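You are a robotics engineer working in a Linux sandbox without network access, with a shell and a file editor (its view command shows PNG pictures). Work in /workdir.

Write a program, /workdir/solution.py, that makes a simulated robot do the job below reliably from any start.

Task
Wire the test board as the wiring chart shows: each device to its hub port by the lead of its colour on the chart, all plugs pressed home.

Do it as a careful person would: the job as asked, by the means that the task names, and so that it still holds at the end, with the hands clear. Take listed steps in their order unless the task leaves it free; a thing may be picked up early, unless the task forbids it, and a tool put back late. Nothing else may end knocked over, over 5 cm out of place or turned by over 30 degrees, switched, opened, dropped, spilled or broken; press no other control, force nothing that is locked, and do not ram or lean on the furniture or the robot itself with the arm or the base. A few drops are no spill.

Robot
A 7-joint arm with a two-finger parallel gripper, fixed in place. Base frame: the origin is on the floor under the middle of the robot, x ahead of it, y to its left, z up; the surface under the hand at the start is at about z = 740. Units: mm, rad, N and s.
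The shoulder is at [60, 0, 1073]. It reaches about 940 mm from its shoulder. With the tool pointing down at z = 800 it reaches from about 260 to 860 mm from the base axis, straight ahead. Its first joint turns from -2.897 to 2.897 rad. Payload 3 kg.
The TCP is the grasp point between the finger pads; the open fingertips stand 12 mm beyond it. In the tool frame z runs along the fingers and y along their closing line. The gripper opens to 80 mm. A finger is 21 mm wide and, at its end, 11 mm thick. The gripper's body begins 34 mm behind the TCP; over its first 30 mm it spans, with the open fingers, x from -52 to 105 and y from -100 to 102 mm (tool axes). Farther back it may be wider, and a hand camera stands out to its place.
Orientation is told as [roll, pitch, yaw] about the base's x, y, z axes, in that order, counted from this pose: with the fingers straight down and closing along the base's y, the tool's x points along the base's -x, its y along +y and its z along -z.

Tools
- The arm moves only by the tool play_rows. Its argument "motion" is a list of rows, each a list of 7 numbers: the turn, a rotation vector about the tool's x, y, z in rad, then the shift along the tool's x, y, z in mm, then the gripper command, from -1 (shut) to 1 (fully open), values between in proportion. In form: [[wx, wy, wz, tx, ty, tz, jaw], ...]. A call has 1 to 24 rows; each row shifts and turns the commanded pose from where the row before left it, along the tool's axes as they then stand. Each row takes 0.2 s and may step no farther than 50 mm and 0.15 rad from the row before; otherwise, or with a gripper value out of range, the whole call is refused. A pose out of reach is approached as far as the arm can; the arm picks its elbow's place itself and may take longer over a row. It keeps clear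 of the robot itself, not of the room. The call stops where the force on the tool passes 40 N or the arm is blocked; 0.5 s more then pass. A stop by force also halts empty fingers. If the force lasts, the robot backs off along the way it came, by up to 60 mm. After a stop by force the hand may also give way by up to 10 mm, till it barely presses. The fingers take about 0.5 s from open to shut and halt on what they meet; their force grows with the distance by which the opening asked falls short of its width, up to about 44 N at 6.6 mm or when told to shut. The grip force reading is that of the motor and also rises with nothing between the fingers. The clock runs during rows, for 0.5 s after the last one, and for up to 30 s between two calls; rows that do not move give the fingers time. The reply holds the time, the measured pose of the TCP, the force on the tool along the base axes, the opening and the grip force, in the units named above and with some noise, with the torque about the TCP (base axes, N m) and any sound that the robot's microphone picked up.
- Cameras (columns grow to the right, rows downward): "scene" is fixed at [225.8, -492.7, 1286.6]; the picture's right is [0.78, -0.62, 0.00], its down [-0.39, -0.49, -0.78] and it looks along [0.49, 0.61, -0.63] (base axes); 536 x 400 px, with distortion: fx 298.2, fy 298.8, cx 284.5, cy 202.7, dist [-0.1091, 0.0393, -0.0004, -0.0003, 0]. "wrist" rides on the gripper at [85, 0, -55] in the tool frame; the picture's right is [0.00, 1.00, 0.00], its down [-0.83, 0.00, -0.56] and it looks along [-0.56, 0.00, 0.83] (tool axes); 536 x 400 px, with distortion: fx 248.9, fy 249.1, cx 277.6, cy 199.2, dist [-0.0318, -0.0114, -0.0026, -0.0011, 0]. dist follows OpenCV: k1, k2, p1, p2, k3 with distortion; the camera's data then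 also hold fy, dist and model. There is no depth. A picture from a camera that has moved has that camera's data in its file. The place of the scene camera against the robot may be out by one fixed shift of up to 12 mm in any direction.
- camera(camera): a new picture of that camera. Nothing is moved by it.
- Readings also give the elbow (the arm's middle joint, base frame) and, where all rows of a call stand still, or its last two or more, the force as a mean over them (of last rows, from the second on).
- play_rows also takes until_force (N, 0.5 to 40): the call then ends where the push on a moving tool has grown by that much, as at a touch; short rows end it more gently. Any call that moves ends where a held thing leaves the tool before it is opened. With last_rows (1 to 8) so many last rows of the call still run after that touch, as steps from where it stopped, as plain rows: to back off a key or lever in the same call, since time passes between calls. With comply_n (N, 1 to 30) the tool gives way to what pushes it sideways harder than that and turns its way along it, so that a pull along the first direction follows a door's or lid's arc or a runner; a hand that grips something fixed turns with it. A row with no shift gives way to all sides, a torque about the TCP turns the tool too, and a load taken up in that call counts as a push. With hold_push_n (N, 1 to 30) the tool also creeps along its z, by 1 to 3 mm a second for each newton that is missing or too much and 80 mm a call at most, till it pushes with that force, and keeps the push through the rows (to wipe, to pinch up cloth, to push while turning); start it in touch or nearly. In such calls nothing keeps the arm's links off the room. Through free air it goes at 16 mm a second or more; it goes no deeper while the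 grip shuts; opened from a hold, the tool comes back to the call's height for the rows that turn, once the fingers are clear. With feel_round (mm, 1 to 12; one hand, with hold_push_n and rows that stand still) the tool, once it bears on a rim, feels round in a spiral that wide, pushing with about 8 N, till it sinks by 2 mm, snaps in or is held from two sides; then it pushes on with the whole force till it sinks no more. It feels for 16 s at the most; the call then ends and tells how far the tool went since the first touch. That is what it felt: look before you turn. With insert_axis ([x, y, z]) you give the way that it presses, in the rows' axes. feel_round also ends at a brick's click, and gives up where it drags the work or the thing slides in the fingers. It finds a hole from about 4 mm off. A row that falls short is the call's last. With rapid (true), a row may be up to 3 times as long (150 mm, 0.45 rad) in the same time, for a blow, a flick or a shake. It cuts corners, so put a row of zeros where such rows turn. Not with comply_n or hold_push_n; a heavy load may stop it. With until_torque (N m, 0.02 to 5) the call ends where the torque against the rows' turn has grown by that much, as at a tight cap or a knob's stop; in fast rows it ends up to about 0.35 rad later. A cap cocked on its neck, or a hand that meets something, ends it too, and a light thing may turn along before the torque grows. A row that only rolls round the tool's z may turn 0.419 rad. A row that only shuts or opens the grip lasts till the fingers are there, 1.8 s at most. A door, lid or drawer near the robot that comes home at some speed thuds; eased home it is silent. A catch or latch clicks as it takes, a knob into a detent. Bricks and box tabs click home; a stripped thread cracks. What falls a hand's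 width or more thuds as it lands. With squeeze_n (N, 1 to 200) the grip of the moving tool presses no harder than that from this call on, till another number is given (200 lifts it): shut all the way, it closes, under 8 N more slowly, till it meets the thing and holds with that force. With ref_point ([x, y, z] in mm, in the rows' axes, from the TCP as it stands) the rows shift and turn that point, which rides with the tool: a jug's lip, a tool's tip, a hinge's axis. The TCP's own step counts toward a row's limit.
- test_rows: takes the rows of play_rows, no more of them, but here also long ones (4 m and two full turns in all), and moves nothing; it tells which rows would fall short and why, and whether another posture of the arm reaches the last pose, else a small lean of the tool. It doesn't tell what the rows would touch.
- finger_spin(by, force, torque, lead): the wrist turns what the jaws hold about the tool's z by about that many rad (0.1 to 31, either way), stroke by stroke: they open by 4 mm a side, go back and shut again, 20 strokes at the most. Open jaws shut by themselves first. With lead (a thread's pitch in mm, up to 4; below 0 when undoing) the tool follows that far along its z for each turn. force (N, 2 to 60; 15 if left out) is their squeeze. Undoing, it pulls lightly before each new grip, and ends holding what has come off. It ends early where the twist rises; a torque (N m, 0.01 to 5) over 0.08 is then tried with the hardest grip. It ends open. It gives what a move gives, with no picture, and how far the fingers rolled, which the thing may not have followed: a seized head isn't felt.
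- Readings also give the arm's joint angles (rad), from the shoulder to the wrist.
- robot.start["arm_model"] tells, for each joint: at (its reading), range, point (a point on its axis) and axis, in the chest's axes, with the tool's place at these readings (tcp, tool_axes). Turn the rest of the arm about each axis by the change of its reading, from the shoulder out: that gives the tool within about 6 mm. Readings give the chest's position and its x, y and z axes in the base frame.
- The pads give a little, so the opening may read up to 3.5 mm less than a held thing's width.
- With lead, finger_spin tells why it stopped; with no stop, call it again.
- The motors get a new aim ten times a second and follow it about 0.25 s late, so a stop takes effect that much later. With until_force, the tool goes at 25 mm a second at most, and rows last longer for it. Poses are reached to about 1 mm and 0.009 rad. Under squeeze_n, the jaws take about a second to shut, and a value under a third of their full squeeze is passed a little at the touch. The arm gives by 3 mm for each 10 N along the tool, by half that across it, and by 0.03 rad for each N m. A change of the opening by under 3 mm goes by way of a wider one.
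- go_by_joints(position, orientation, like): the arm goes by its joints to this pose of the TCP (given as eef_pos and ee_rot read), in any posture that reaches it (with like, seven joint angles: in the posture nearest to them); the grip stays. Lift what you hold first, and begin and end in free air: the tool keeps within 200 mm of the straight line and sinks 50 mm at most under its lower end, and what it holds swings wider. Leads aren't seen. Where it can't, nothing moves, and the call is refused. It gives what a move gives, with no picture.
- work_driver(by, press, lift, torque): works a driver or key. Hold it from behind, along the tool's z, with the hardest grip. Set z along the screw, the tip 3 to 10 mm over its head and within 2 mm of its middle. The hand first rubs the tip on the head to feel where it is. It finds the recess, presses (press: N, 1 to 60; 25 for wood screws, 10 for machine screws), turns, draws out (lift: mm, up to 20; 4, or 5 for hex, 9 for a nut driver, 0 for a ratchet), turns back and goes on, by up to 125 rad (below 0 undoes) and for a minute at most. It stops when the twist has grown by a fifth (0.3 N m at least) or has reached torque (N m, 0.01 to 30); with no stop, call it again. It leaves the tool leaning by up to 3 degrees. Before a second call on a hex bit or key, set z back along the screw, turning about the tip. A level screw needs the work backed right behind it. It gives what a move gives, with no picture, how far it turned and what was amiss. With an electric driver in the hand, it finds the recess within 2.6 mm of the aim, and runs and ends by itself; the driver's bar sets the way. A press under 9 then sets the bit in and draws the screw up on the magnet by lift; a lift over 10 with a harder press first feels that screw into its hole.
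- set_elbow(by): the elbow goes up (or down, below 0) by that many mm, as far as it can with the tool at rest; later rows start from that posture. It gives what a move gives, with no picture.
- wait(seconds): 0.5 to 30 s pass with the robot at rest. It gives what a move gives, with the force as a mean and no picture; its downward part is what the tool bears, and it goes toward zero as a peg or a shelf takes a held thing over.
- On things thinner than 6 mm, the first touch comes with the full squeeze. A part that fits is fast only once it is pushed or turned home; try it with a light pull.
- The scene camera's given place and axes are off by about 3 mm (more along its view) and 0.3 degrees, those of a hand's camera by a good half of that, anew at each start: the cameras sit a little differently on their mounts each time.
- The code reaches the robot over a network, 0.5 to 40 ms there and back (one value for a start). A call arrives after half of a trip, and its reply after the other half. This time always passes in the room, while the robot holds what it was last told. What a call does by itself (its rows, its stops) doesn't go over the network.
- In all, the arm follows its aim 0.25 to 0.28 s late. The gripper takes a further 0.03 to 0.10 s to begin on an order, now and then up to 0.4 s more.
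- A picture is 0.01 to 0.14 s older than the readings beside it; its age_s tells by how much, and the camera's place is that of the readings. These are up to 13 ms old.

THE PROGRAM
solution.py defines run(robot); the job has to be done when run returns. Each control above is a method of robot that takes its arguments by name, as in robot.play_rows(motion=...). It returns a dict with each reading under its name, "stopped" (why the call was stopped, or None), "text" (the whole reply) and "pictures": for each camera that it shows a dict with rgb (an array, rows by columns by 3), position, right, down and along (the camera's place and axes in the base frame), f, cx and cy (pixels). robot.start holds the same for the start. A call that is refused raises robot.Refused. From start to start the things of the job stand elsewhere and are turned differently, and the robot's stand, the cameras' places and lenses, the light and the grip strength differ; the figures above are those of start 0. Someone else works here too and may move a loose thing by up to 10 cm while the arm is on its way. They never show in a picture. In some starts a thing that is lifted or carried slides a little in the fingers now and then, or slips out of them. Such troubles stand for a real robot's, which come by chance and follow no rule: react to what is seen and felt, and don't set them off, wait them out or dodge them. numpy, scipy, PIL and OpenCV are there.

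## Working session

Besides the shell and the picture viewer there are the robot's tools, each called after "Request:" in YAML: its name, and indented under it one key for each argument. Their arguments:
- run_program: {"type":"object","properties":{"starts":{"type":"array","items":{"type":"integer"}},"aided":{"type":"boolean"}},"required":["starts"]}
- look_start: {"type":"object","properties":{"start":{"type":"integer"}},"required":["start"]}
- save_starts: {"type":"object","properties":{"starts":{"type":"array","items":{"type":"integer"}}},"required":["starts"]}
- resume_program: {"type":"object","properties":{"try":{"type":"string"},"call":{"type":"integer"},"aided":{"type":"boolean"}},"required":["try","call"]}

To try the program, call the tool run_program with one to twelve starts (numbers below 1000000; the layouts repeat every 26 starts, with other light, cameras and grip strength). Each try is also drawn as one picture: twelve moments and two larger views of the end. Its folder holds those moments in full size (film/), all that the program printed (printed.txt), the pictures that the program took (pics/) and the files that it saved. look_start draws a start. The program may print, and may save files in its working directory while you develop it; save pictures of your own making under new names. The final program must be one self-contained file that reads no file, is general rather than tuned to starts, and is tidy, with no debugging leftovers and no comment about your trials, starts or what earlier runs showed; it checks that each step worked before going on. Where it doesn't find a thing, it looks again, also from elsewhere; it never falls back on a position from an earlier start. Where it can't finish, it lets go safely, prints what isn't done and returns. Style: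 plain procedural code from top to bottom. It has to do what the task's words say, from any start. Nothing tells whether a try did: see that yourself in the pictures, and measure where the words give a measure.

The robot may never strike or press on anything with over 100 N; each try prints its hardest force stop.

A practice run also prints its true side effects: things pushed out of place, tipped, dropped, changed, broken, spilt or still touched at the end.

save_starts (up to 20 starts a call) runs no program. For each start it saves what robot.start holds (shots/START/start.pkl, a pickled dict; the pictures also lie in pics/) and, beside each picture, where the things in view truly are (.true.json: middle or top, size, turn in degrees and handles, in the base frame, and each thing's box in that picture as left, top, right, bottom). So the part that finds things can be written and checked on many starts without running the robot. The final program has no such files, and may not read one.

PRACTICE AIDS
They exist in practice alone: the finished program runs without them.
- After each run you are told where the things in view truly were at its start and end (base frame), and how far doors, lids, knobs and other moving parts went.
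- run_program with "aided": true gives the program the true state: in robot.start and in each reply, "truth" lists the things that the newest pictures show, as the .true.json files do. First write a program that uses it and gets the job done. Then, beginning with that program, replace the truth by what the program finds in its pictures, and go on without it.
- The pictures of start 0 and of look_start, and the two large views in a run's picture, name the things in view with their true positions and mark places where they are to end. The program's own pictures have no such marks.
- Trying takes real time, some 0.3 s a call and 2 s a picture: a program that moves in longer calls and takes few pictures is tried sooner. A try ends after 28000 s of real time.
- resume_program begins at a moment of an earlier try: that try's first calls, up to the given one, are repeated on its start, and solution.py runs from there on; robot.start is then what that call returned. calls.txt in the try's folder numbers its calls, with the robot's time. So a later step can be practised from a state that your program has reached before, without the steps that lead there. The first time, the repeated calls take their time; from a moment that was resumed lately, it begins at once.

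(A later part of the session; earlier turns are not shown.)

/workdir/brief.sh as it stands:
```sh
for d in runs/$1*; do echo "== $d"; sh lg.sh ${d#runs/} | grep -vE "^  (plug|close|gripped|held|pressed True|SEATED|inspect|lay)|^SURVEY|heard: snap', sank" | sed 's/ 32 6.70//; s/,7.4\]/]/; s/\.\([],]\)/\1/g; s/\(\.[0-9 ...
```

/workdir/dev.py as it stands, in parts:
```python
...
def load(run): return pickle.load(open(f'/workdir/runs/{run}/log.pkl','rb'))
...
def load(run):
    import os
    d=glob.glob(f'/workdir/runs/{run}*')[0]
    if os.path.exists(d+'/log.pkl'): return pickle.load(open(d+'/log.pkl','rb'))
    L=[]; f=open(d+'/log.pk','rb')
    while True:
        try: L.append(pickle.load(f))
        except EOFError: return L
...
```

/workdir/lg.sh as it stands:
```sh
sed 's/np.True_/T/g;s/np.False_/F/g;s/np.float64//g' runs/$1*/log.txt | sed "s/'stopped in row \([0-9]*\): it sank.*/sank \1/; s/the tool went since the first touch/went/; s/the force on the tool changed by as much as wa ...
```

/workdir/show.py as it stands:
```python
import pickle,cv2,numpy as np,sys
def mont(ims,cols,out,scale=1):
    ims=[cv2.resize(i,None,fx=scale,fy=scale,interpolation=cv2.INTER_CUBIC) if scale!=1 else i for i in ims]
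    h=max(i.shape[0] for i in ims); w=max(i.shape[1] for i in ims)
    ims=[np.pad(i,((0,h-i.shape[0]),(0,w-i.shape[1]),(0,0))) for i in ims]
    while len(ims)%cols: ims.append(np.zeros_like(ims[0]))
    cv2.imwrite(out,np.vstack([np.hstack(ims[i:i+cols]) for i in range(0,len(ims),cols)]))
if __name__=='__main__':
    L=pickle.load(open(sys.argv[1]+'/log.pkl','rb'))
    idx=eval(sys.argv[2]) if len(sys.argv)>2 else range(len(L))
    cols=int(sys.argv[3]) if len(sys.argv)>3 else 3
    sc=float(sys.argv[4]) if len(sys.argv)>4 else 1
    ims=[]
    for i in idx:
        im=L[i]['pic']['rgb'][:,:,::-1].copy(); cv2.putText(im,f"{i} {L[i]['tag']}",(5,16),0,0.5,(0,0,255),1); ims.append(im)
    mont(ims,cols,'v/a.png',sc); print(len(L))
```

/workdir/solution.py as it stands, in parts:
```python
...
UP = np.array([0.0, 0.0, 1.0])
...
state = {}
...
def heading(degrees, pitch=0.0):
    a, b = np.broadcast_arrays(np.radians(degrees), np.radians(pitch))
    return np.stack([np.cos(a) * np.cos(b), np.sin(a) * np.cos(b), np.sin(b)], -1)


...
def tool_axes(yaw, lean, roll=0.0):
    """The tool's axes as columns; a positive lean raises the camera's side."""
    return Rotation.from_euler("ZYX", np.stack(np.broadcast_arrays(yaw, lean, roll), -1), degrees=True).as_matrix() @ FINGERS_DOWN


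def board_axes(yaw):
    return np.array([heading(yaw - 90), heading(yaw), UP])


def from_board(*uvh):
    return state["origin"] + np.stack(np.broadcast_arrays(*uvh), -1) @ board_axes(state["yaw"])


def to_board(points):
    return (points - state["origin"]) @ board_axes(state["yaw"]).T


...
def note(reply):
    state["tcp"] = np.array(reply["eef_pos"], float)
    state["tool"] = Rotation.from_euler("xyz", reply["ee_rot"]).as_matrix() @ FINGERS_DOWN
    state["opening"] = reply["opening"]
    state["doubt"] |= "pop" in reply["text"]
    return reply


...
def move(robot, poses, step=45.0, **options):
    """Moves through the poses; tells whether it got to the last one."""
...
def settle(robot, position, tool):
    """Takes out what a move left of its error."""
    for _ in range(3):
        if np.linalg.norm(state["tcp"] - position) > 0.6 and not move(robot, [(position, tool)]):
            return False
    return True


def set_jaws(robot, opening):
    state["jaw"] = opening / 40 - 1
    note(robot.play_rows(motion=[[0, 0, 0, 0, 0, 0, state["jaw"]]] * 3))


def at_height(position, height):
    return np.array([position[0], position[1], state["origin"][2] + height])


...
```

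```bash
cd /workdir; sh brief.sh 019
```

```text
== runs/019_start0
TAKE 32 yellow [-222,-73] -> aside 59 32 3.50 [92,0,-7]
TAKE 59 yellow [208,-59] -> aside 77 21 2.00 [91,17,-13]
   # 67 play_rows ["stopped in row 4: TOUCH"] [-0, -0, 2] [1.044, 0.829, -0.398, 1.883, 0.005, 0.204, -1.653]
MISS 67 20.70 [0,1,8]
TAKE 79 red [-56,-8,44] -> aside 40 [49,0,0]
TAKE 107 yellow [207,-58] -> aside 106 21 2.00 [-85,-11,13]
   # 114 play_rows ["stopped in row 4: TOUCH"] [-1, 0, 1] [1.274, 0.929, -0.593, 1.827, 0.81, 0.344, 0.869]
MISS 114 20.90 [-1,0,6]
TAKE 126 yellow [207,-59] -> aside 133 21 0.70 [97,0,-13]
   # 134 play_rows ["stopped in row 4: TOUCH"] [-0, 0, 0] [0.895, 0.801, -0.243, 1.813, 0.616, 0.374, -2.297]
MISS 134 20.40 [1,0,7]
TAKE 146 yellow [208,-59] -> aside 166 21 0.70 [-78,17,19]
   # 154 play_rows ["stopped in row 4: TOUCH"] [-0, -0, 2] [1.072, 0.904, -0.567, 1.721, 1.332, 0.824, 0.288]
MISS 154 20.80 [-0,0,5]
TAKE 166 yellow [207,-59] -> aside 221 21 2.00 [96,0,-13]
   # 175 play_rows ["stopped in row 4: TOUCH"] [0, -0, 0] [0.906, 0.803, -0.25, 1.817, 0.632, 0.372, -2.307]
MISS 175 20.40 [0,0,8]
TAKE 187 yellow [208,-59] -> aside 247 21 2.00 [91,17,-13]
   # 195 play_rows ["stopped in row 4: TOUCH"] [-1, -1, 1] [1.058, 0.831, -0.408, 1.89, 0.059, 0.197, -1.698]
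MISS 195 20.40 [0,-0,8]
TAKE 207 yellow [207,-58] -> aside 273 21 2.00 [-86,-11,13]
   # 214 play_rows ["stopped in row 4: TOUCH"] [-1, 0, 1] [1.279, 0.941, -0.611, 1.819, 0.843, 0.349, 0.845]
MISS 214 21.40 [-0,0,8]
TAKE 226 red [284,-184] -> port 2 3 [78,44,0]
TAKE 263 yellow [208,-58] -> aside 311 21 0.70 [-78,17,19]
   # 269 play_rows ["stopped in row 4: TOUCH"] [-1, -0, 1] [1.482, 1.335, -1.162, 1.731, 1.843, 1.29, 0]
MISS 269 20.40 [-1,0,5]
TAKE 281 red [-35,-180] -> STOP 5 [-77,48,0]
TAKE 318 red [57,-116] -> aside 44 [96,-12,0]
TAKE 345 red [17,-171] -> port 2 5 21 6.70 [94,48,0]
TAKE 383 yellow [-125,-242] -> GATE 4 [-31,48,-0]
TAKE 423 yellow [175,-63] -> aside 72 21 2.00 [81,0,-13]
   # 432 play_rows ["stopped in row 4: TOUCH"] [-0, -1, 3] [1.061, 0.819, -0.354, 1.841, 0.677, 0.347, -1.984]
MISS 432 20.70 [0,0,7]
TAKE 444 yellow [175,-63] -> aside 101 21 2.00 [-98,0,13]
   # 452 play_rows ["stopped in row 4: TOUCH"] [-1, -0, 1] [1.403, 0.995, -0.744, 1.789, 1.166, 0.571, 0.906]
MISS 452 20.60 [-0,-0,7]
TAKE 464 yellow [175,-63] -> aside 127 21 2.00 [77,17,-13]
   # 473 play_rows ["stopped in row 4: TOUCH"] [-1, -1, 0] [1.234, 0.867, -0.527, 1.855, 0.101, 0.349, -1.363]
MISS 473 20.50 [-0,0,9]
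TAKE 485 yellow [175,-63] -> aside 167 21 0.70 [-93,17,19]
TAKE 514 yellow [72,-182] -> port 3 1 [22,48,-0]
TAKE 552 white [206,-227] -> VALVE 2 [86,48,0]
TAKE 593 white [-136,-169] -> port 1 20 [-49,44,0]
TAKE 631 blue [246,-113] -> aside 48 [114,0,0]
   # 648 play_rows ["stopped in row 4: TOUCH"] [-0, -0, 1] [1.108, 0.658, -0.452, 2.164, 0.644, 0.457, -2]
TAKE 660 blue [-186,-108] -> aside 99 21 2.00 [87,-0,-13]
TAKE 686 blue [-152,-212] -> port 4 4 [-43,48,0]
TAKE 726 blue [212,-197] -> LAMP 1 [-2,48,0]
== runs/019_start17
TAKE 32 blue [243,-71] -> aside 68 32 3.50 [90,-11,-7]
TAKE 60 yellow [-210,-65] -> aside 64 32 3.50 [82,-11,-7]
   # 69 play_rows ["stopped in row 4: TOUCH"] [-1, -0, 2] [1.436, 0.869, -0.384, 1.703, 0.853, 0.538, -1.724]
MISS 69 31.50 [0,0,10]
TAKE 81 yellow [-210,-65] -> aside 106 21 2.00 [76,17,-13]
   # 89 play_rows ["stopped in row 3: TOUCH"] [0, -0, 0] [1.681, 1.014, -0.604, 1.566, 0.18, 0.696, -0.97]
MISS 89 20.60 [-0,2,9]
TAKE 101 yellow [-210,-65] -> aside 133 21 0.70 [81,0,-19]
   # 115 play_rows ['stopped in row 2: the held thing left the tool'] [-0, -0, -0] [1.541, 0.883, -0.426, 1.796, 0.431, 0.265, -1.279]
TAKE 130 yellow [-210,-63] -> aside 133 21 0.70 [79,0,-19]
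   # 144 play_rows ['stopped in row 2: the held thing left the tool'] [-0, -0, 1] [1.332, 0.824, -0.236, 1.817, -0.042, 0.236, -0.939]
TAKE 159 yellow [-211,-63] -> aside 133 21 0.70 [79,0,-19]
TAKE 187 blue [-2,-273] -> port 4 2 [-9,23,0]
   off 189 [-5,-2,4] 0.00 [0.506, 0.356, 0.269, 2.276, -0.044, 0.918, 0.183]
   # 207 play_rows ["stopped in row 4: TOUCH"] [-0, -0, 0] [0.466, 0.534, 0.258, 2.286, 0.681, 0.559, 0.728]
TAKE 219 blue [-35,-244] -> port 4 3 [-47,48,0]
TAKE 260 blue [312,-195] -> LAMP 3 [67,44,0]
TAKE 301 yellow [-105,-234] -> GATE 4 [-50,48,0]
TAKE 338 white [-280,-126] -> aside 40 [75,0,0]
   # 355 play_rows ["stopped in row 4: TOUCH"] [-0, 0, 1] [1.491, 0.682, -0.225, 2.028, 0.328, 0.464, -1.97]
TAKE 367 white [-260,-203] -> port 1 4 [-54,48,0]
TAKE 409 white [114,-227] -> VALVE 1 [18,48,0]
TAKE 450 red [276,-153] -> port 2 4 [84,48,0]
TAKE 492 red [-128,-99] -> aside 101 21 5.00 [110,31,-8]
TAKE 522 red [-124,-188] -> STOP 4 [-41,48,0]
   # 564 play_rows ['out of reach, approached as far as the arm can: row 4 (row 4: the arm is stretched; short by 46.0 mm and 0.035 rad)'] [
   off 564 [7,-42,34] 0.03 [0.709, 1.265, -0.857, 0.45, 0.658, 1.89, -0.442]
   # 565 play_rows ['out of reach, approached as far as the arm can: row 1 (row 1: the arm is stretched; short by 20.0 mm and 0.017 rad)'] [
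   off 565 [4,-36,28] 0.03 [0.719, 1.253, -0.806, 0.48, 0.614, 1.869, -0.429]
   # 571 play_rows ['out of reach, approached as far as the arm can: row 4 (row 4: the arm is stretched; short by 14.0 mm and 0.017 rad)'] [
   off 571 [-3,-11,30] 0.02 [0.958, 1.197, -0.604, 0.522, 0.508, 1.904, -0.126]
   # 572 play_rows ['out of reach, approached as far as the arm can: row 1 (row 1: the arm is stretched; short by 29.0 mm and 0.017 rad)'] [
   off 572 [-3,-11,26] 0.01 [0.942, 1.225, -0.606, 0.471, 0.518, 1.923, -0.115]
   # 581 play_rows ['out of reach, approached as far as the arm can: row 3 (row 3: the arm is stretched; short by 22.0 mm and 0.017 rad)'] [
   off 581 [-3,-17,32] 0.02 [1.148, 1.215, -0.52, 0.449, 0.536, 1.888, 0.15]
   # 582 play_rows ['out of reach, approached as far as the arm can: row 1 (row 1: the arm is stretched; short by 36.0 mm and 0.017 rad)'] [
   off 582 [-3,-17,30] 0.02 [1.14, 1.23, -0.517, 0.424, 0.539, 1.897, 0.155]
== runs/019_start2
TAKE 38 yellow [121,-73] -> aside 58 21 5.00 [101,18,0]
TAKE 64 yellow [101,-188] -> port 3 1 [56,48,0]
   off 100 [4,-0,4] 0.00 [1.854, 0.574, -0.969, 1.662, 0.497, 1.419, -0.021]
TAKE 104 blue [-186,-90] -> aside 76 32 0.70 [92,-11,-7]
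TAKE 133 yellow [-258,-153] -> aside 41 [114,0,0]
TAKE 163 yellow [-194,-178] -> GATE 3 [-12,48,0]
TAKE 204 blue [-115,-204] -> port 4 4 [-56,48,-0]
   off 236 [-4,-3,-1] 0.01 [2.19, 0.456, -1.449, 1.99, 0.459, 1.278, -0.236]
TAKE 243 blue [236,-145] -> LAMP 4 21 6.70 [28,48,-0]
   # 252 play_rows ["stopped in row 3: TOUCH"] [-1, -0, -0] [1.281, 1.185, -0.852, 1.524, 0.269, 1.393, -0.871]
MISS 252 20.90 [-1,0,9]
TAKE 264 blue [236,-146,8] -> aside 70 [21,0,0]
   off 266 [-3,1,-8] 0.00 [1.302, 0.682, -0.827, 2.135, 0.829, 0.688, -1.271]
   # 280 play_rows ["stopped in row 3: TOUCH"] [0, 0, 0] [0.963, 0.613, -0.501, 2.224, 0.944, 0.588, -2.454]
TAKE 292 blue [229,-195] -> LAMP 2 [-7,44,0]
TAKE 330 white [74,-240] -> VALVE 2 [89,48,0]
   # 359 play_rows ['out of reach, approached as far as the arm can: row 4 (row 4: joint 6 at its end (1 is at the shoulder); short by 4.0 m
   off 359 [-29,-41,-58] 0.60 [0.103, 0.417, 0.632, 1.88, 2.782, -0.578, -3.012]
   # 360 play_rows ['out of reach, approached as far as the arm can: row 1 (row 1: joint 5, 6 at its end (1 is at the shoulder); short by 15
   off 360 [-29,-40,-57] 0.60 [0.155, 0.403, 0.56, 1.874, 2.85, -0.574, -3.072]
   # 363 play_rows ['out of reach, approached as far as the arm can: row 1 (row 1: joint 5, 6 at its end (1 is at the shoulder); short by 40
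   off 363 [84,-109,-94] 0.49 [0.157, 0.403, 0.562, 1.871, 2.848, -0.578, -3.068]
   # 364 play_rows ['out of reach, approached as far as the arm can: row 1 (row 1: joint 5, 6 at its end (1 is at the shoulder); short by 40
   off 364 [83,-109,-93] 0.49 [0.154, 0.398, 0.564, 1.874, 2.85, -0.578, -3.068]
   # 367 play_rows ['out of reach, approached as far as the arm can: row 1 (row 1: joint 5, 6 at its end (1 is at the shoulder); short by 36
   off 367 [148,-221,-54] 0.61 [0.164, 0.386, 0.562, 1.887, 2.845, -0.567, -3.053]
   # 368 play_rows ['out of reach, approached as far as the arm can: row 1 (row 1: joint 5, 6 at its end (1 is at the shoulder); short by 37
   off 368 [147,-219,-53] 0.61 [0.169, 0.384, 0.564, 1.888, 2.845, -0.569, -3.046]
   # 387 play_rows ['out of reach, approached as far as the arm can: row 1 (row 1: joint 5, 6 at its end (1 is at the shoulder); short by 39
   off 387 [-176,104,-33] 0.60 [0.171, 0.382, 0.559, 1.89, 2.84, -0.571, -3.039]
   # 388 play_rows ['out of reach, approached as far as the arm can: row 1 (row 1: joint 5, 6 at its end (1 is at the shoulder); short by 40
   off 388 [-175,103,-33] 0.60 [0.166, 0.384, 0.56, 1.888, 2.84, -0.571, -3.044]
   # 391 play_rows ['out of reach, approached as far as the arm can: row 1 (row 1: joint 5, 6 at its end (1 is at the shoulder); short by 8.
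   off 391 [-140,-60,36] 0.74 [0.161, 0.379, 0.564, 1.892, 2.843, -0.571, -3.047]
   # 392 play_rows ['out of reach, approached as far as the arm can: row 1 (row 1: joint 5, 6 at its end (1 is at the shoulder); short by 26
   off 392 [-139,-60,36] 0.73 [0.175, 0.382, 0.555, 1.887, 2.829, -0.578, -3.035]
   # 395 play_rows ['out of reach, approached as far as the arm can: row 1 (row 1: joint 5, 6 at its end (1 is at the shoulder); short by 10
   off 395 [-34,-39,-51] 0.60 [0.173, 0.379, 0.557, 1.89, 2.833, -0.578, -3.035]
   # 396 play_rows ['out of reach, approached as far as the arm can: row 1 (row 1: joint 5, 6 at its end (1 is at the shoulder); short by 15
   off 396 [-34,-39,-51] 0.60 [0.171, 0.379, 0.559, 1.888, 2.833, -0.579, -3.037]
   # 399 play_rows ['out of reach, approached as far as the arm can: row 1 (row 1: joint 5, 6 at its end (1 is at the shoulder); short by 19
   off 399 [-12,-200,40] 0.76 [0.169, 0.375, 0.56, 1.892, 2.834, -0.579, -3.035]
   # 400 play_rows ['out of reach, approached as far as the arm can: row 1 (row 1: joint 5, 6 at its end (1 is at the shoulder); short by 27
   off 400 [-12,-199,40] 0.76 [0.175, 0.375, 0.559, 1.89, 2.831, -0.579, -3.032]
   # 403 play_rows ['out of reach, approached as far as the arm can: row 1 (row 1: joint 5, 6 at its end (1 is at the shoulder); short by 38
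   off 403 [77,-107,-87] 0.50 [0.178, 0.365, 0.557, 1.902, 2.827, -0.569, -3.023]
   # 404 play_rows ['out of reach, approached as far as the arm can: row 1 (row 1: joint 5, 6 at its end (1 is at the shoulder); short by 37
   off 404 [77,-106,-87] 0.50 [0.182, 0.367, 0.557, 1.901, 2.826, -0.571, -3.019]
   # 407 play_rows ['out of reach, approached as far as the arm can: row 1 (row 1: joint 5, 6 at its end (1 is at the shoulder); short by 39
   off 407 [142,-219,-49] 0.61 [0.188, 0.36, 0.557, 1.909, 2.824, -0.567, -3.007]
   # 408 play_rows ['out of reach, approached as far as the arm can: row 1 (row 1: joint 5, 6 at its end (1 is at the shoulder); short by 40
   off 408 [139,-216,-49] 0.60 [0.264, 0.351, 0.48, 1.902, 2.859, -0.567, -3.028]
   # 411 play_rows ['out of reach, approached as far as the arm can: row 1 (row 1: joint 5, 6 at its end (1 is at the shoulder); short by 41
   off 411 [114,-319,38] 0.73 [0.269, 0.354, 0.483, 1.904, 2.859, -0.574, -3.019]
   # 412 play_rows ['out of reach, approached as far as the arm can: row 1 (row 1: joint 5, 6 at its end (1 is at the shoulder); short by 40
   off 412 [113,-315,36] 0.73 [0.283, 0.358, 0.48, 1.904, 2.85, -0.571, -3.002]
   # 415 play_rows ['out of reach, approached as far as the arm can: row 1 (row 1: joint 5, 6 at its end (1 is at the shoulder); short by 33
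   off 415 [266,-345,-33] 0.60 [0.309, 0.351, 0.476, 1.915, 2.838, -0.565, -2.965]
   # 416 play_rows ['out of reach, approached as far as the arm can: row 1 (row 1: joint 5, 6 at its end (1 is at the shoulder); short by 35
   off 416 [258,-335,-34] 0.58 [0.351, 0.36, 0.468, 1.908, 2.813, -0.581, -2.918]
   # 435 play_rows ['out of reach, approached as far as the arm can: row 1 (row 1: joint 5, 6 at its end (1 is at the shoulder); short by 34
   off 435 [92,-32,-48] 0.34 [0.353, 0.353, 0.469, 1.916, 2.813, -0.578, -2.913]
   # 436 play_rows ['out of reach, approached as far as the arm can: row 1 (row 1: joint 5, 6 at its end (1 is at the shoulder); short by 34
   off 436 [89,-32,-48] 0.34 [0.356, 0.346, 0.469, 1.927, 2.813, -0.574, -2.906]
== runs/019_start4
   # 17 play_rows ['out of reach, approached as far as the arm can: row 8 (row 8: joint 5, 6 at its end (1 is at the shoulder); short by 2.0
   off 17 [-46,-9,28] 1.09 [1.56, 0.48, -0.333, 1.785, 2.848, -0.569, -2.164]
   # 18 play_rows ['out of reach, approached as far as the arm can: row 1 (row 1: joint 5, 6 at its end (1 is at the shoulder); short by 4.0
   off 18 [-45,-9,26] 1.08 [1.543, 0.482, -0.323, 1.78, 2.862, -0.569, -2.173]
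   # 24 play_rows ['out of reach, approached as far as the arm can: row 4 (row 4: joint 5, 6 at its end (1 is at the shoulder); short by 13.
   off 24 [39,-109,-7] 0.70 [1.11, 0.265, 0.016, 1.881, 2.836, -0.569, -2.581]
   # 25 play_rows ['out of reach, approached as far as the arm can: row 1 (row 1: joint 5, 6 at its end (1 is at the shoulder); short by 18.
   off 25 [38,-108,-8] 0.69 [1, 0.272, 0.024, 1.871, 2.85, -0.576, -2.594]
   # 28 play_rows ['out of reach, approached as far as the arm can: row 1 (row 1: joint 5, 6 at its end (1 is at the shoulder); short by 10.
   off 28 [-29,5,-45] 0.59 [1.096, 0.271, 0.024, 1.874, 2.85, -0.574, -2.595]
   # 29 play_rows ['out of reach, approached as far as the arm can: row 1 (row 1: joint 5, 6 at its end (1 is at the shoulder); short by 10.
   off 29 [-29,5,-46] 0.59 [1.098, 0.272, 0.024, 1.874, 2.85, -0.572, -2.595]
   # 32 play_rows ['out of reach, approached as far as the arm can: row 1 (row 1: joint 5, 6 at its end (1 is at the shoulder); short by 22.
   off 32 [-143,72,-10] 0.69 [1.079, 0.269, 0.033, 1.881, 2.864, -0.569, -2.615]
   # 33 play_rows ['out of reach, approached as far as the arm can: row 1 (row 1: joint 5, 6 at its end (1 is at the shoulder); short by 26.
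   off 33 [-141,70,-10] 0.69 [1.075, 0.269, 0.035, 1.883, 2.864, -0.565, -2.618]
   # 68 play_rows ['out of reach, approached as far as the arm can: row 1 (row 1: joint 5, 6 at its end (1 is at the shoulder); short by 39.
   off 68 [180,-252,7] 0.68 [1.066, 0.274, 0.045, 1.876, 2.875, -0.572, -2.632]
   # 69 play_rows ['out of reach, approached as far as the arm can: row 1 (row 1: joint 5, 6 at its end (1 is at the shoulder); short by 41.
   off 69 [177,-249,6] 0.68 [1.077, 0.279, 0.045, 1.874, 2.868, -0.572, -2.618]
   # 72 play_rows ['out of reach, approached as far as the arm can: row 1 (row 1: joint 5, 6 at its end (1 is at the shoulder); short by 23.
   off 72 [14,-213,74] 0.81 [1.08, 0.279, 0.045, 1.876, 2.864, -0.569, -2.611]
   # 73 play_rows ['out of reach, approached as far as the arm can: row 1 (row 1: joint 5, 6 at its end (1 is at the shoulder); short by 32.
   off 73 [14,-211,72] 0.81 [1.054, 0.288, 0.066, 1.868, 2.876, -0.571, -2.623]
< truncated lines 180-193 >
...28]
   # 89 play_rows ['out of reach, approached as far as the arm can: row 1 (row 1: joint 5, 6 at its end (1 is at the shoulder); short by 26.
   off 89 [-145,73,-22] 0.66 [0.993, 0.297, 0.12, 1.873, 2.876, -0.571, -2.635]
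   # 92 play_rows ['out of reach, approached as far as the arm can: row 1 (row 1: joint 5, 6 at its end (1 is at the shoulder); short by 28.
   off 92 [-248,49,64] 0.78 [0.953, 0.298, 0.154, 1.874, 2.876, -0.572, -2.646]
   # 93 play_rows ['out of reach, approached as far as the arm can: row 1 (row 1: joint 5, 6 at its end (1 is at the shoulder); short by 35.
   off 93 [-246,48,62] 0.78 [0.944, 0.304, 0.155, 1.874, 2.876, -0.569, -2.651]
   # 96 play_rows ['out of reach, approached as far as the arm can: row 1 (row 1: joint 5, 6 at its end (1 is at the shoulder); short by 31.
   off 96 [-275,201,-8] 0.65 [0.873, 0.298, 0.208, 1.888, 2.876, -0.567, -2.672]
   # 97 play_rows ['out of reach, approached as far as the arm can: row 1 (row 1: joint 5, 6 at its end (1 is at the shoulder); short by 31.
   off 97 [-267,193,-10] 0.64 [0.796, 0.302, 0.265, 1.892, 2.873, -0.569, -2]
   # 132 play_rows ['out of reach, approached as far as the arm can: row 1 (row 1: joint 5, 6 at its end (1 is at the shoulder); short by 13
   off 132 [34,30,-24] 0.40 [0.798, 0, 0.265, 1.895, 2.873, -0.567, -2.698]
   # 133 play_rows ['out of reach, approached as far as the arm can: row 1 (row 1: joint 5, 6 at its end (1 is at the shoulder); short by 13
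   off 133 [34,28,-24] 0.40 [0.796, 0.297, 0.267, 1.902, 2.873, -0.565, -2]
== runs/019_start6
TAKE 32 red [281,-82] -> aside 44 [-92,0,0]
TAKE 58 yellow [-251,-68] -> aside 58 32 3.50 [89,0,-7]
   # 67 play_rows ["stopped in row 4: TOUCH"] [-1, -0, 2] [1.422, 1.178, -0.276, 1.045, 0.25, 0.834, -1.161]
MISS 67 31.80 [0,-0,11]
TAKE 79 yellow [154,-67] -> aside 72 21 2.00 [79,0,-13]
TAKE 105 yellow [48,-180] -> port 3 1 [84,48,0]
TAKE 146 yellow [-294,-69] -> aside 60 21 5.00 [103,-11,-7]
TAKE 173 yellow [-178,-204] -> GATE 4 [-24,44,-0]
TAKE 212 red [233,-244] -> port 2 2 [85,48,0]
   # 238 play_rows ['went: [-1, 0, -4]', sank 24
  pressed False [-0,0,-7]
  rocked False [0,2,-8]
   off 240 [0,0,-14] 0.01 [1.162, 1.058, -0.073, 1.454, 1.075, -0.253, -0.805]
TAKE 261 red [187,-251] -> port 2 2 [91,48,0]
TAKE 301 red [-136,-113] -> aside 78 [115,32,0]
TAKE 326 red [-46,-232] -> STOP 7 21 6.70 [-46,48,-0]
TAKE 366 white [296,-209] -> VALVE 3 [89,44,0]
TAKE 405 white [-93,-210] -> port 1 4 [-38,48,-0]
TAKE 444 blue [210,-150] -> LAMP 2 [89,48,0]
   # 477 play_rows ['out of reach, approached as far as the arm can: row 1 (row 1: joint 5, 6 at its end (1 is at the shoulder); short by 13
   off 477 [35,-91,-116] 0.67 [0.342, 0.761, 0.37, 1.417, 2.848, -0.576, -3.154]
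   # 478 play_rows ['out of reach, approached as far as the arm can: row 1 (row 1: joint 5, 6 at its end (1 is at the shoulder); short by 26
   off 478 [35,-90,-116] 0.67 [0.344, 0.759, 0.37, 1.419, 2.847, -0.576, -3.15]
   # 481 play_rows ['out of reach, approached as far as the arm can: row 1 (row 1: joint 5, 6 at its end (1 is at the shoulder); short by 10
   off 481 [148,-161,-139] 0.58 [0.33, 0.719, 0.384, 1.452, 2.843, -0.565, -3.143]
   # 482 play_rows ['out of reach, approached as far as the arm can: row 1 (row 1: joint 5, 6 at its end (1 is at the shoulder); short by 39
   off 482 [144,-160,-137] 0.58 [0.335, 0.71, 0.382, 1.463, 2.841, -0.564, -3.133]
   # 485 play_rows ['out of reach, approached as far as the arm can: row 1 (row 1: joint 5, 6 at its end (1 is at the shoulder); short by 24
   off 485 [212,-276,-89] 0.69 [0.325, 0.693, 0.396, 1.466, 2.84, -0.579, -3.133]
   # 486 play_rows ['out of reach, approached as far as the arm can: row 1 (row 1: joint 5, 6 at its end (1 is at the shoulder); short by 42
   off 486 [209,-272,-88] 0.69 [0.333, 0.688, 0.394, 1.471, 2.836, -0.579, -3.121]
   # 489 play_rows ['out of reach, approached as far as the arm can: row 1 (row 1: joint 5, 6 at its end (1 is at the shoulder); short by 12
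   off 489 [-117,51,-58] 0.70 [0.332, 0.661, 0.398, 1.492, 2.833, -0.574, -3.112]
   # 490 play_rows ['out of reach, approached as far as the arm can: row 1 (row 1: joint 5, 6 at its end (1 is at the shoulder); short by 23
   off 490 [-116,51,-58] 0.70 [0.328, 0.661, 0, 1.491, 2.833, -0.576, -3.114]
   # 493 play_rows ['out of reach, approached as far as the arm can: row 3 (row 3: joint 5, 6 at its end (1 is at the shoulder); short by 3.
   off 493 [-82,-113,21] 0.84 [0.316, 0.634, 0.41, 1.51, 2.834, -0.576, -3.107]
   # 494 play_rows ['out of reach, approached as far as the arm can: row 1 (row 1: joint 5, 6 at its end (1 is at the shoulder); short by 20
   off 494 [-82,-113,20] 0.84 [0.316, 0.635, 0.41, 1.51, 2.834, -0.574, -3.105]
   # 497 play_rows ['out of reach, approached as far as the arm can: row 2 (row 2: joint 5, 6 at its end (1 is at the shoulder); short by 17
   off 497 [20,-92,-65] 0.70 [0.316, 0.627, 0.412, 1.518, 2.833, -0.576, -3.101]
   # 498 play_rows ['out of reach, approached as far as the arm can: row 1 (row 1: joint 5, 6 at its end (1 is at the shoulder); short by 18
   off 498 [19,-92,-65] 0.70 [0.325, 0.621, 0.405, 1.524, 2.826, -0.571, -3.091]
   # 501 play_rows ['out of reach, approached as far as the arm can: row 1 (row 1: joint 5, 6 at its end (1 is at the shoulder); short by 26
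   off 501 [41,-250,24] 0.87 [0.333, 0.618, 0.401, 1.532, 2.822, -0.567, -3.081]
   # 502 play_rows ['out of reach, approached as far as the arm can: row 1 (row 1: joint 5, 6 at its end (1 is at the shoulder); short by 35
   off 502 [40,-250,23] 0.87 [0.335, 0.616, 0, 1.534, 2.82, -0.564, -3.077]
   # 505 play_rows ['out of reach, approached as far as the arm can: row 2 (row 2: joint 5, 6 at its end (1 is at the shoulder); short by 36
   off 505 [128,-156,-103] 0.59 [0.346, 0.616, 0.398, 1.531, 2.817, -0.576, -3.068]
   # 506 play_rows ['out of reach, approached as far as the arm can: row 1 (row 1: joint 5, 6 at its end (1 is at the shoulder); short by 35
   off 506 [125,-154,-102] 0.59 [0.351, 0.611, 0.398, 1.536, 2.815, -0.576, -3.06]
   # 509 play_rows ['out of reach, approached as far as the arm can: row 1 (row 1: joint 5, 6 at its end (1 is at the shoulder); short by 36
   off 509 [190,-267,-64] 0.70 [0.361, 0.604, 0.394, 1.546, 2.812, -0.571, -3.046]
   # 510 play_rows ['out of reach, approached as far as the arm can: row 1 (row 1: joint 5, 6 at its end (1 is at the shoulder); short by 38
   off 510 [186,-264,-65] 0.70 [0.372, 0.602, 0.393, 1.55, 2.806, -0.569, -3.033]
   # 513 play_rows ['out of reach, approached as far as the arm can: row 1 (row 1: joint 5, 6 at its end (1 is at the shoulder); short by 37
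   off 513 [162,-366,22] 0.82 [0.424, 0.595, 0.328, 1.546, 2.866, -0.571, -3.07]
   # 514 play_rows ['out of reach, approached as far as the arm can: row 1 (row 1: joint 5, 6 at its end (1 is at the shoulder); short by 43
   off 514 [159,-363,21] 0.82 [0.436, 0.595, 0.325, 1.55, 2.861, -0.569, -3.056]
   # 517 play_rows ['out of reach, approached as far as the arm can: row 2 (row 2: joint 5, 6 at its end (1 is at the shoulder); short by 31
   off 517 [313,-393,-45] 0.69 [0.456, 0.585, 0.319, 1.56, 2.852, -0.567, -3.028]
   # 518 play_rows ['out of reach, approached as far as the arm can: row 1 (row 1: joint 5, 6 at its end (1 is at the shoulder); short by 32
   off 518 [305,-386,-46] 0.68 [0.483, 0.583, 0.312, 1.564, 2.84, -0.574, -2.997]
   # 521 play_rows ['out of reach, approached as far as the arm can: row 1 (row 1: joint 5, 6 at its end (1 is at the shoulder); short by 39
   off 521 [138,-81,-60] 0.44 [0.492, 0.576, 0.311, 1.576, 2.836, -0.571, -2.985]
   # 522 play_rows ['out of reach, approached as far as the arm can: row 1 (row 1: joint 5, 6 at its end (1 is at the shoulder); short by 39
   off 522 [134,-79,-59] 0.44 [0.499, 0.567, 0.309, 1.587, 2.833, -0.567, -2.974]
== runs/019_start7
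TAKE 32 yellow [154,-63] -> aside 63 21 3.50 [89,-0,-7]
   # 39 play_rows ["stopped in row 4: TOUCH"] [-0, -1, 1] [1.028, 0.67, -0.145, 2.021, 0.225, 0.337, -1.63]
MISS 39 21.00 [1,-0,12]
TAKE 51 yellow [-251,-56] -> aside 90 21 0.70 [83,17,-19]
   # 56 play_rows ["stopped in row 3: TOUCH"] [0, 0, 0] [1.538, 1.075, -0.068, 1.164, -0.49, 0.939, -0.48]
MISS 56 21.50 [-0,2,21]
TAKE 68 yellow [155,-63] -> aside 91 21 3.50 [-91,0,7]
   # 77 play_rows ["stopped in row 4: TOUCH"] [-1, -0, 1] [1.115, 0.681, -0.222, 2.014, 0.351, 0.354, 1.422]
MISS 77 21.20 [-0,-0,12]
TAKE 89 yellow [155,-63] -> aside 127 21 2.00 [84,17,-13]
   # 96 play_rows ["stopped in row 4: TOUCH"] [-1, -1, 3] [1.157, 0.682, -0.276, 2.026, -0.559, 0.33, -0.843]
MISS 96 21.10 [-1,0,8]
TAKE 108 yellow [-250,-57] -> aside 111 21 0.70 [91,-11,-13]
   # 115 play_rows ["stopped in row 4: TOUCH"] [0, -0, 1] [1, 1.004, 0.143, 1.429, -0.175, 0.412, -0.871]
MISS 115 20.90 [-0,0,8]
TAKE 127 yellow [155,-63] -> aside 158 21 2.00 [-86,17,13]
   # 136 play_rows ["stopped in row 4: TOUCH"] [-1, -1, 2] [0.991, 0.668, -0.103, 2, 1.056, 0.394, 0]
MISS 136 20.90 [-0,-0,8]
TAKE 148 yellow [-251,-57] -> aside 182 21 0.70 [84,17,-13]
   # 157 play_rows ["stopped in row 4: TOUCH"] [-0, -0, 0] [1.491, 1.229, 0.028, 0.906, -0.457, 1.112, -0.552]
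TAKE 178 yellow [154,-62] -> aside 186 21 2.00 [-69,31,15]
   # 187 play_rows ["stopped in row 3: TOUCH"] [-0, -0, 1] [0.843, 0.724, -0.087, 1.845, 0.944, 0.852, 0.391]
MISS 187 21.40 [-0,0,11]
TAKE 199 yellow [154,-62] -> aside 212 21 0.70 [106,-11,-19]
MISS 208 21.40 [0,-0,3]
TAKE 220 yellow [154,-62] -> aside 240 21 0.70 [-81,-11,19]
TAKE 246 yellow [188,-221] -> port 3 1 [80,48,0]
TAKE 288 yellow [-185,-219] -> GATE 4 [-28,48,0]
TAKE 325 red [321,-123] -> port 2 3 [80,44,0]
   # 355 play_rows ['out of reach, approached as far as the arm can: row 2 (row 2: joint 5, 6 at its end (1 is at the shoulder); short by 11
   off 355 [53,-96,-77] 0.67 [1.375, 0.538, -0.108, 1.665, 2.847, -0.572, -2]
   # 356 play_rows ['out of reach, approached as far as the arm can: row 1 (row 1: joint 5, 6 at its end (1 is at the shoulder); short by 21
   off 356 [54,-96,-77] 0.67 [1.375, 0.538, -0.108, 1.663, 2.845, -0.572, -2]
   # 359 play_rows ['out of reach, approached as far as the arm can: row 3 (row 3: joint 5, 6 at its end (1 is at the shoulder); short by 21
   off 359 [-28,4,-102] 0.56 [1.386, 0.469, -0.098, 1.738, 2.833, -0.572, -2.381]
   # 360 play_rows ['out of reach, approached as far as the arm can: row 1 (row 1: joint 5, 6 at its end (1 is at the shoulder); short by 20
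   off 360 [-27,3,-102] 0.56 [1.384, 0.466, -0.098, 1.744, 2.833, -0.571, -2.381]
   # 363 play_rows ['out of reach, approached as far as the arm can: row 1 (row 1: joint 5, 6 at its end (1 is at the shoulder); short by 26
   off 363 [-140,70,-63] 0.66 [1.365, 0.461, -0.086, 1.747, 2.845, -0.572, -2]
   # 364 play_rows ['out of reach, approached as far as the arm can: row 1 (row 1: joint 5, 6 at its end (1 is at the shoulder); short by 26
   off 364 [-139,68,-64] 0.66 [1.36, 0.457, -0.084, 1.752, 2.843, -0.569, -2.402]
   # 391 play_rows ['out of reach, approached as far as the arm can: row 1 (row 1: joint 5, 6 at its end (1 is at the shoulder); short by 37
   off 391 [183,-255,-45] 0.65 [1.353, 0.461, -0.075, 1.747, 2.852, -0.572, -2.407]
   # 392 play_rows ['out of reach, approached as far as the arm can: row 1 (row 1: joint 5, 6 at its end (1 is at the shoulder); short by 36
   off 392 [180,-252,-45] 0.65 [1.358, 0.464, -0.073, 1.74, 2.85, -0.576, -2.398]
   # 395 play_rows ['out of reach, approached as far as the arm can: row 1 (row 1: joint 5, 6 at its end (1 is at the shoulder); short by 23
   off 395 [17,-217,22] 0.79 [1.354, 0.464, -0.068, 1.745, 2.848, -0.571, -2.405]
   # 396 play_rows ['out of reach, approached as far as the arm can: row 1 (row 1: joint 5, 6 at its end (1 is at the shoulder); short by 30
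   off 396 [17,-214,22] 0.78 [1.34, 0.471, -0.058, 1.733, 2.859, -0.576, -2.416]
   # 399 play_rows ['out of reach, approached as far as the arm can: row 1 (row 1: joint 5, 6 at its end (1 is at the shoulder); short by 20
   off 399 [37,-109,-66] 0.65 [1.344, 0.471, -0.058, 1.735, 2.857, -0.574, -2.412]
   # 400 play_rows ['out of reach, approached as far as the arm can: row 1 (row 1: joint 5, 6 at its end (1 is at the shoulder); short by 23
   off 400 [36,-109,-68] 0.65 [1.347, 0.471, -0.058, 1.737, 2.855, -0.572, -2.409]
   # 403 play_rows ['out of reach, approached as far as the arm can: row 2 (row 2: joint 5, 6 at its end (1 is at the shoulder); short by 21
   off 403 [-31,5,-103] 0.55 [1.33, 0.463, -0.047, 1.74, 2.866, -0.567, -2.421]
   # 404 play_rows ['out of reach, approached as far as the arm can: row 1 (row 1: joint 5, 6 at its end (1 is at the shoulder); short by 22
   off 404 [-32,4,-102] 0.55 [1.33, 0.457, -0.045, 1.745, 2.866, -0.567, -2.421]
   # 407 play_rows ['out of reach, approached as far as the arm can: row 1 (row 1: joint 5, 6 at its end (1 is at the shoulder); short by 3.
   off 407 [-123,-86,24] 0.81 [1.33, 0.459, -0.045, 1.745, 2.864, -0.565, -2.419]
   # 408 play_rows ['out of reach, approached as far as the arm can: row 1 (row 1: joint 5, 6 at its end (1 is at the shoulder); short by 20
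   off 408 [-121,-87,23] 0.81 [1.306, 0.461, -0.028, 1.745, 2.876, -0.564, -2.445]
   # 411 play_rows ['out of reach, approached as far as the arm can: row 1 (row 1: joint 5, 6 at its end (1 is at the shoulder); short by 25
   off 411 [-144,70,-66] 0.64 [1.302, 0.456, -0.026, 1.752, 2.876, -0.56, -2.447]
   # 412 play_rows ['out of reach, approached as far as the arm can: row 1 (row 1: joint 5, 6 at its end (1 is at the shoulder); short by 27
   off 412 [-142,68,-66] 0.63 [1.269, 0.457, 0.002, 1.747, 2.876, -0.574, -2.459]
   # 415 play_rows ['out of reach, approached as far as the arm can: row 1 (row 1: joint 5, 6 at its end (1 is at the shoulder); short by 26
   off 415 [-245,44,21] 0.76 [1.26, 0.452, 0.003, 1.758, 2.876, -0.565, -2.464]
   # 416 play_rows ['out of reach, approached as far as the arm can: row 1 (row 1: joint 5, 6 at its end (1 is at the shoulder); short by 33
   off 416 [-242,42,20] 0.76 [1.229, 0.452, 0.03, 1.759, 2.876, -0.565, -2.471]
   # 419 play_rows ['out of reach, approached as far as the arm can: row 2 (row 2: joint 5, 6 at its end (1 is at the shoulder); short by 32
   off 419 [-271,196,-47] 0.62 [1.173, 0.443, 0.068, 1.77, 2.876, -0.574, -2.498]
   # 420 play_rows ['out of reach, approached as far as the arm can: row 1 (row 1: joint 5, 6 at its end (1 is at the shoulder); short by 32
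   off 420 [-263,188,-47] 0.61 [1.115, 0.431, 0.108, 1.787, 2.876, -0.569, -2.52]
   # 455 play_rows ['out of reach, approached as far as the arm can: row 2 (row 2: joint 5, 6 at its end (1 is at the shoulder); short by 25
   off 455 [39,24,-59] 0.37 [1.112, 0.426, 0.112, 1.791, 2.876, -0.571, -2.52]
   # 456 play_rows ['out of reach, approached as far as the arm can: row 1 (row 1: joint 5, 6 at its end (1 is at the shoulder); short by 24
   off 456 [38,23,-59] 0.37 [1.114, 0.421, 0.11, 1.799, 2.875, -0.567, -2.517]
```

```bash
cd /workdir && python3 - <<'E'
from dev import *
L=load('014_start7'); s=L[9]['state']
open('probe.py','w').write(f'''
def say(*a): pass
def touch(robot,way,limit):
    tool=state['tool']; p0=state['tcp']
    move(robot,[(p0+limit*way,tool)],step=2,until_force=3)
    for _ in range(8):
        r=note(robot.wait(seconds=0.5)); f=-np.dot(r['ft_force'],way)
        if f>2.5: break
        note(robot.play_rows(motion=[[0,0,0,*(tool.T@way*0.8),state['jaw']]]))
    return to_board(state['tcp']).round(1),round(f,1),state['opening']
def run(robot):
    robot.n=0; robot.q=0
    state.update(origin=np.array({s['origin'].tolist()}),yaw={s['yaw']},doubt=False,seated=set()); r=note(robot.start); 
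    print(robot.start['arm_model'])
    set_jaws(robot,21); back=heading(state['yaw'])
    def go(u,v,h,turn,H=70):
        tool=tool_axes(state['yaw']+turn,0); p=from_board(u,v,h)
        move(robot,[(at_height(state['tcp'],H),state['tool']),(at_height(p,H),tool),(p,tool)],step=20); settle(robot,p,tool)
    for h in (20,24,28,32,36,40,45):
        go(0,-72,h,90); print('y hub',*touch(robot,back,24)); move(robot,[(state['tcp']-8*back,state['tool'])])
    for u,h in ((0,42),(0,22),(220,42),(140,42),(-140,42),(-220,42),(232,14)):
        go(u,-58 if h>15 else -70,h,0); print('x',*touch(robot,back,20)); move(robot,[(state['tcp']-8*back,state['tool'])])
    go(222,-52,26,0); print('plate top',*touch(robot,-UP,12))
    go(222,-90,20,0); print('table',*touch(robot,-UP,12))
    go(275,-20,42,90); print('lamp side',*touch(robot,-board_axes(state['yaw'])[0],22))
''')
E
cat src/*.py probe.py > solution.py; cat kin.py | head -30
```

```text
import numpy as np
from scipy.spatial.transform import Rotation as Rot
ARM={}
def set_arm(start):
    m=start['arm_model']
    ARM.update(at=np.array(m['at']),lim=np.array(m['range']),pt=np.array(m['point'])+start['chest position'],ax=np.array(m['axis']),
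               tcp=np.array(m['tcp'])+start['chest position'],R=np.array(m['tool_axes']).T)
    ARM['ax']/=np.linalg.norm(ARM['ax'],axis=1)[:,None]
def fk(q):
    R=np.eye(3);t=np.zeros(3);pts=[];axs=[]
    Rs=Rot.from_rotvec(ARM['ax']*(np.asarray(q)-ARM['at'])[:,None]).as_matrix()
    for p,a,Ri in zip(ARM['pt'],ARM['ax'],Rs):
        pts.append(R@p+t);axs.append(R@a)
        t=t+R@(p-Ri@p);R=R@Ri
    return R@ARM['tcp']+t,R@ARM['R'],np.array(pts),np.array(axs)
def ik(p,R,q0,margin=0.05,pull=None,iters=80):
    q=np.array(q0,float);lo=ARM['lim'][:,0]+margin;hi=ARM['lim'][:,1]-margin
    for i in range(iters):
        pc,Rc,pts,axs=fk(q)
        e=np.r_[(p-pc)/300,Rot.from_matrix(R@Rc.T).as_rotvec()]
        if np.abs(e).max()<5e-4: return q
        J=np.vstack([np.cross(axs,pc-pts).T/300,axs.T])
        for _ in range(3):
            dq=J.T@np.linalg.solve(J@J.T+2e-3*np.eye(6),e)
            st=((q<=lo)&(dq<0))|((q>=hi)&(dq>0))
            if not st.any(): break
            J[:,st]=0
        q=np.clip(q+dq*min(1,0.4/max(np.abs(dq).max(),1e-9)),lo,hi)
    return None
```

Request:
resume_program:
  try: "014_start7"
  call: 31

```text
start 7: the program ran to its end; ended at 246 s after 167 calls; force stops 0; side effects: none; picture: runs/020_start7/film.png
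truly, at the start (base frame, mm): red lead middle [399.0, 438.0, 747.0]; red plug middle [218.0, 453.0, 747.0], turned 112.0 degrees; red plug middle [537.0, 305.0, 747.0], turned -144.0 degrees; yellow lead middle [320.0, 614.0, 743.0]; yellow plug middle [178.0, 760.0, 747.0], turned 44.0 degrees; yellow plug middle [461.0, 467.0, 747.0], turned 44.0 degrees; white lead middle [310.0, 434.0, 743.0]; white plug middle [145.0, 554.0, 747.0], turned 54.0 degrees; white plug middle [475.0, 314.0, 747.0], turned 54.0 degrees; blue lead middle [261.0, 543.0, 743.0]; blue plug middle [110.0, 680.0, 747.0], turned 48.0 degrees; blue plug middle [411.0, 406.0, 747.0], turned 48.0 degrees
truly, at the end (base frame, mm): red lead middle [400.0, 438.0, 747.0]; red plug middle [218.0, 453.0, 747.0], turned 112.0 degrees; red plug middle [537.0, 305.0, 747.0], turned -145.0 degrees; yellow lead middle [320.0, 614.0, 743.0]; yellow plug middle [178.0, 760.0, 747.0], turned 44.0 degrees; yellow plug middle [461.0, 467.0, 747.0], turned 44.0 degrees; white lead middle [310.0, 434.0, 743.0]; white plug middle [145.0, 554.0, 747.0], turned 54.0 degrees; white plug middle [475.0, 314.0, 747.0], turned 54.0 degrees; blue lead middle [261.0, 543.0, 743.0]; blue plug middle [110.0, 680.0, 747.0], turned 48.0 degrees; blue plug middle [411.0, 406.0, 747.0], turned 48.0 degrees; wiring chart middle [557.0, 779.0, 873.0], turned -34.0 degrees
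{'at': [0.66968, -0.14608, 0.0, 2.22372, 0.0, 1.06378, 0.67003], 'range': [[-2.86234, 2.86234], [-1.72788, 1.72788], [-2.86234, 2.86234], [0.10472, 3.03687], [-2.86234, 2.86234], [-0.57596, 3.12414], [-3.64774, 2.07694]], 'point': [[60.0, 0.0, 0.0], [60.0, 0.0, 0.0], [23.9, -28.6, 312.6], [87.9, 22.1, 324.6], [382.5, 255.4, 210.4], [382.5, 255.4, 210.4], [451.5, 310.0, 103.4]], 'axis': [[0.0, 0.0, 1.0], [-0.6208, 0.784, 0.0], [-0.1141, -0.0904, 0.9893], [-0.6208, 0.784, 0.0], [0.6854, 0.5427, -0.4854], [-0.6208, 0.7839, -0.0001], [0.0001, 0.0, -1.0]], 'slides': [False, False, False, False, False, False, False], 'tcp': [451.5, 310.0, 3.4], 'tool_axes': [[-1.0, 0.0002, -0.0001], [0.0002, 1.0, 0.0], [0.0001, 0.0, -1.0]]}
y hub [ -1.2 -65.3  21.2] 3.5 20.9
y hub [  0.6 -65.1  23.7] 4.0 20.8
y hub [ -0.2 -65.4  28.5] 4.2 20.8
y hub [ -1.4 -58.3  31.7] 1.5 20.8
y hub [ -0.9 -54.7  36.4] 3.2 20.7
y hub [  0.1 -54.5  39.6] 3.8 20.8
y hub [  0.1 -54.7  45.3] 3.5 20.6
x [ -0.9 -43.3  41.6] 4.0 21.0
x [  0.6 -44.5  22.4] 2.8 21.0
x [219.4 -46.3  42.1] 6.8 20.9
x [140.1 -46.5  41.9] 4.5 21.3
x [-140.6  -46.3   42.6] 4.7 21.0
x [-219.6  -46.3   42.5] 3.5 21.0
x [232.5 -60.1  13.9] 3.7 20.9
plate top [221.  -52.3  17.8] 2.8 20.8
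table [221.7 -90.   16. ] 4.2 20.8
lamp side [258.7 -20.9  42.1] 3.4 20.8
```

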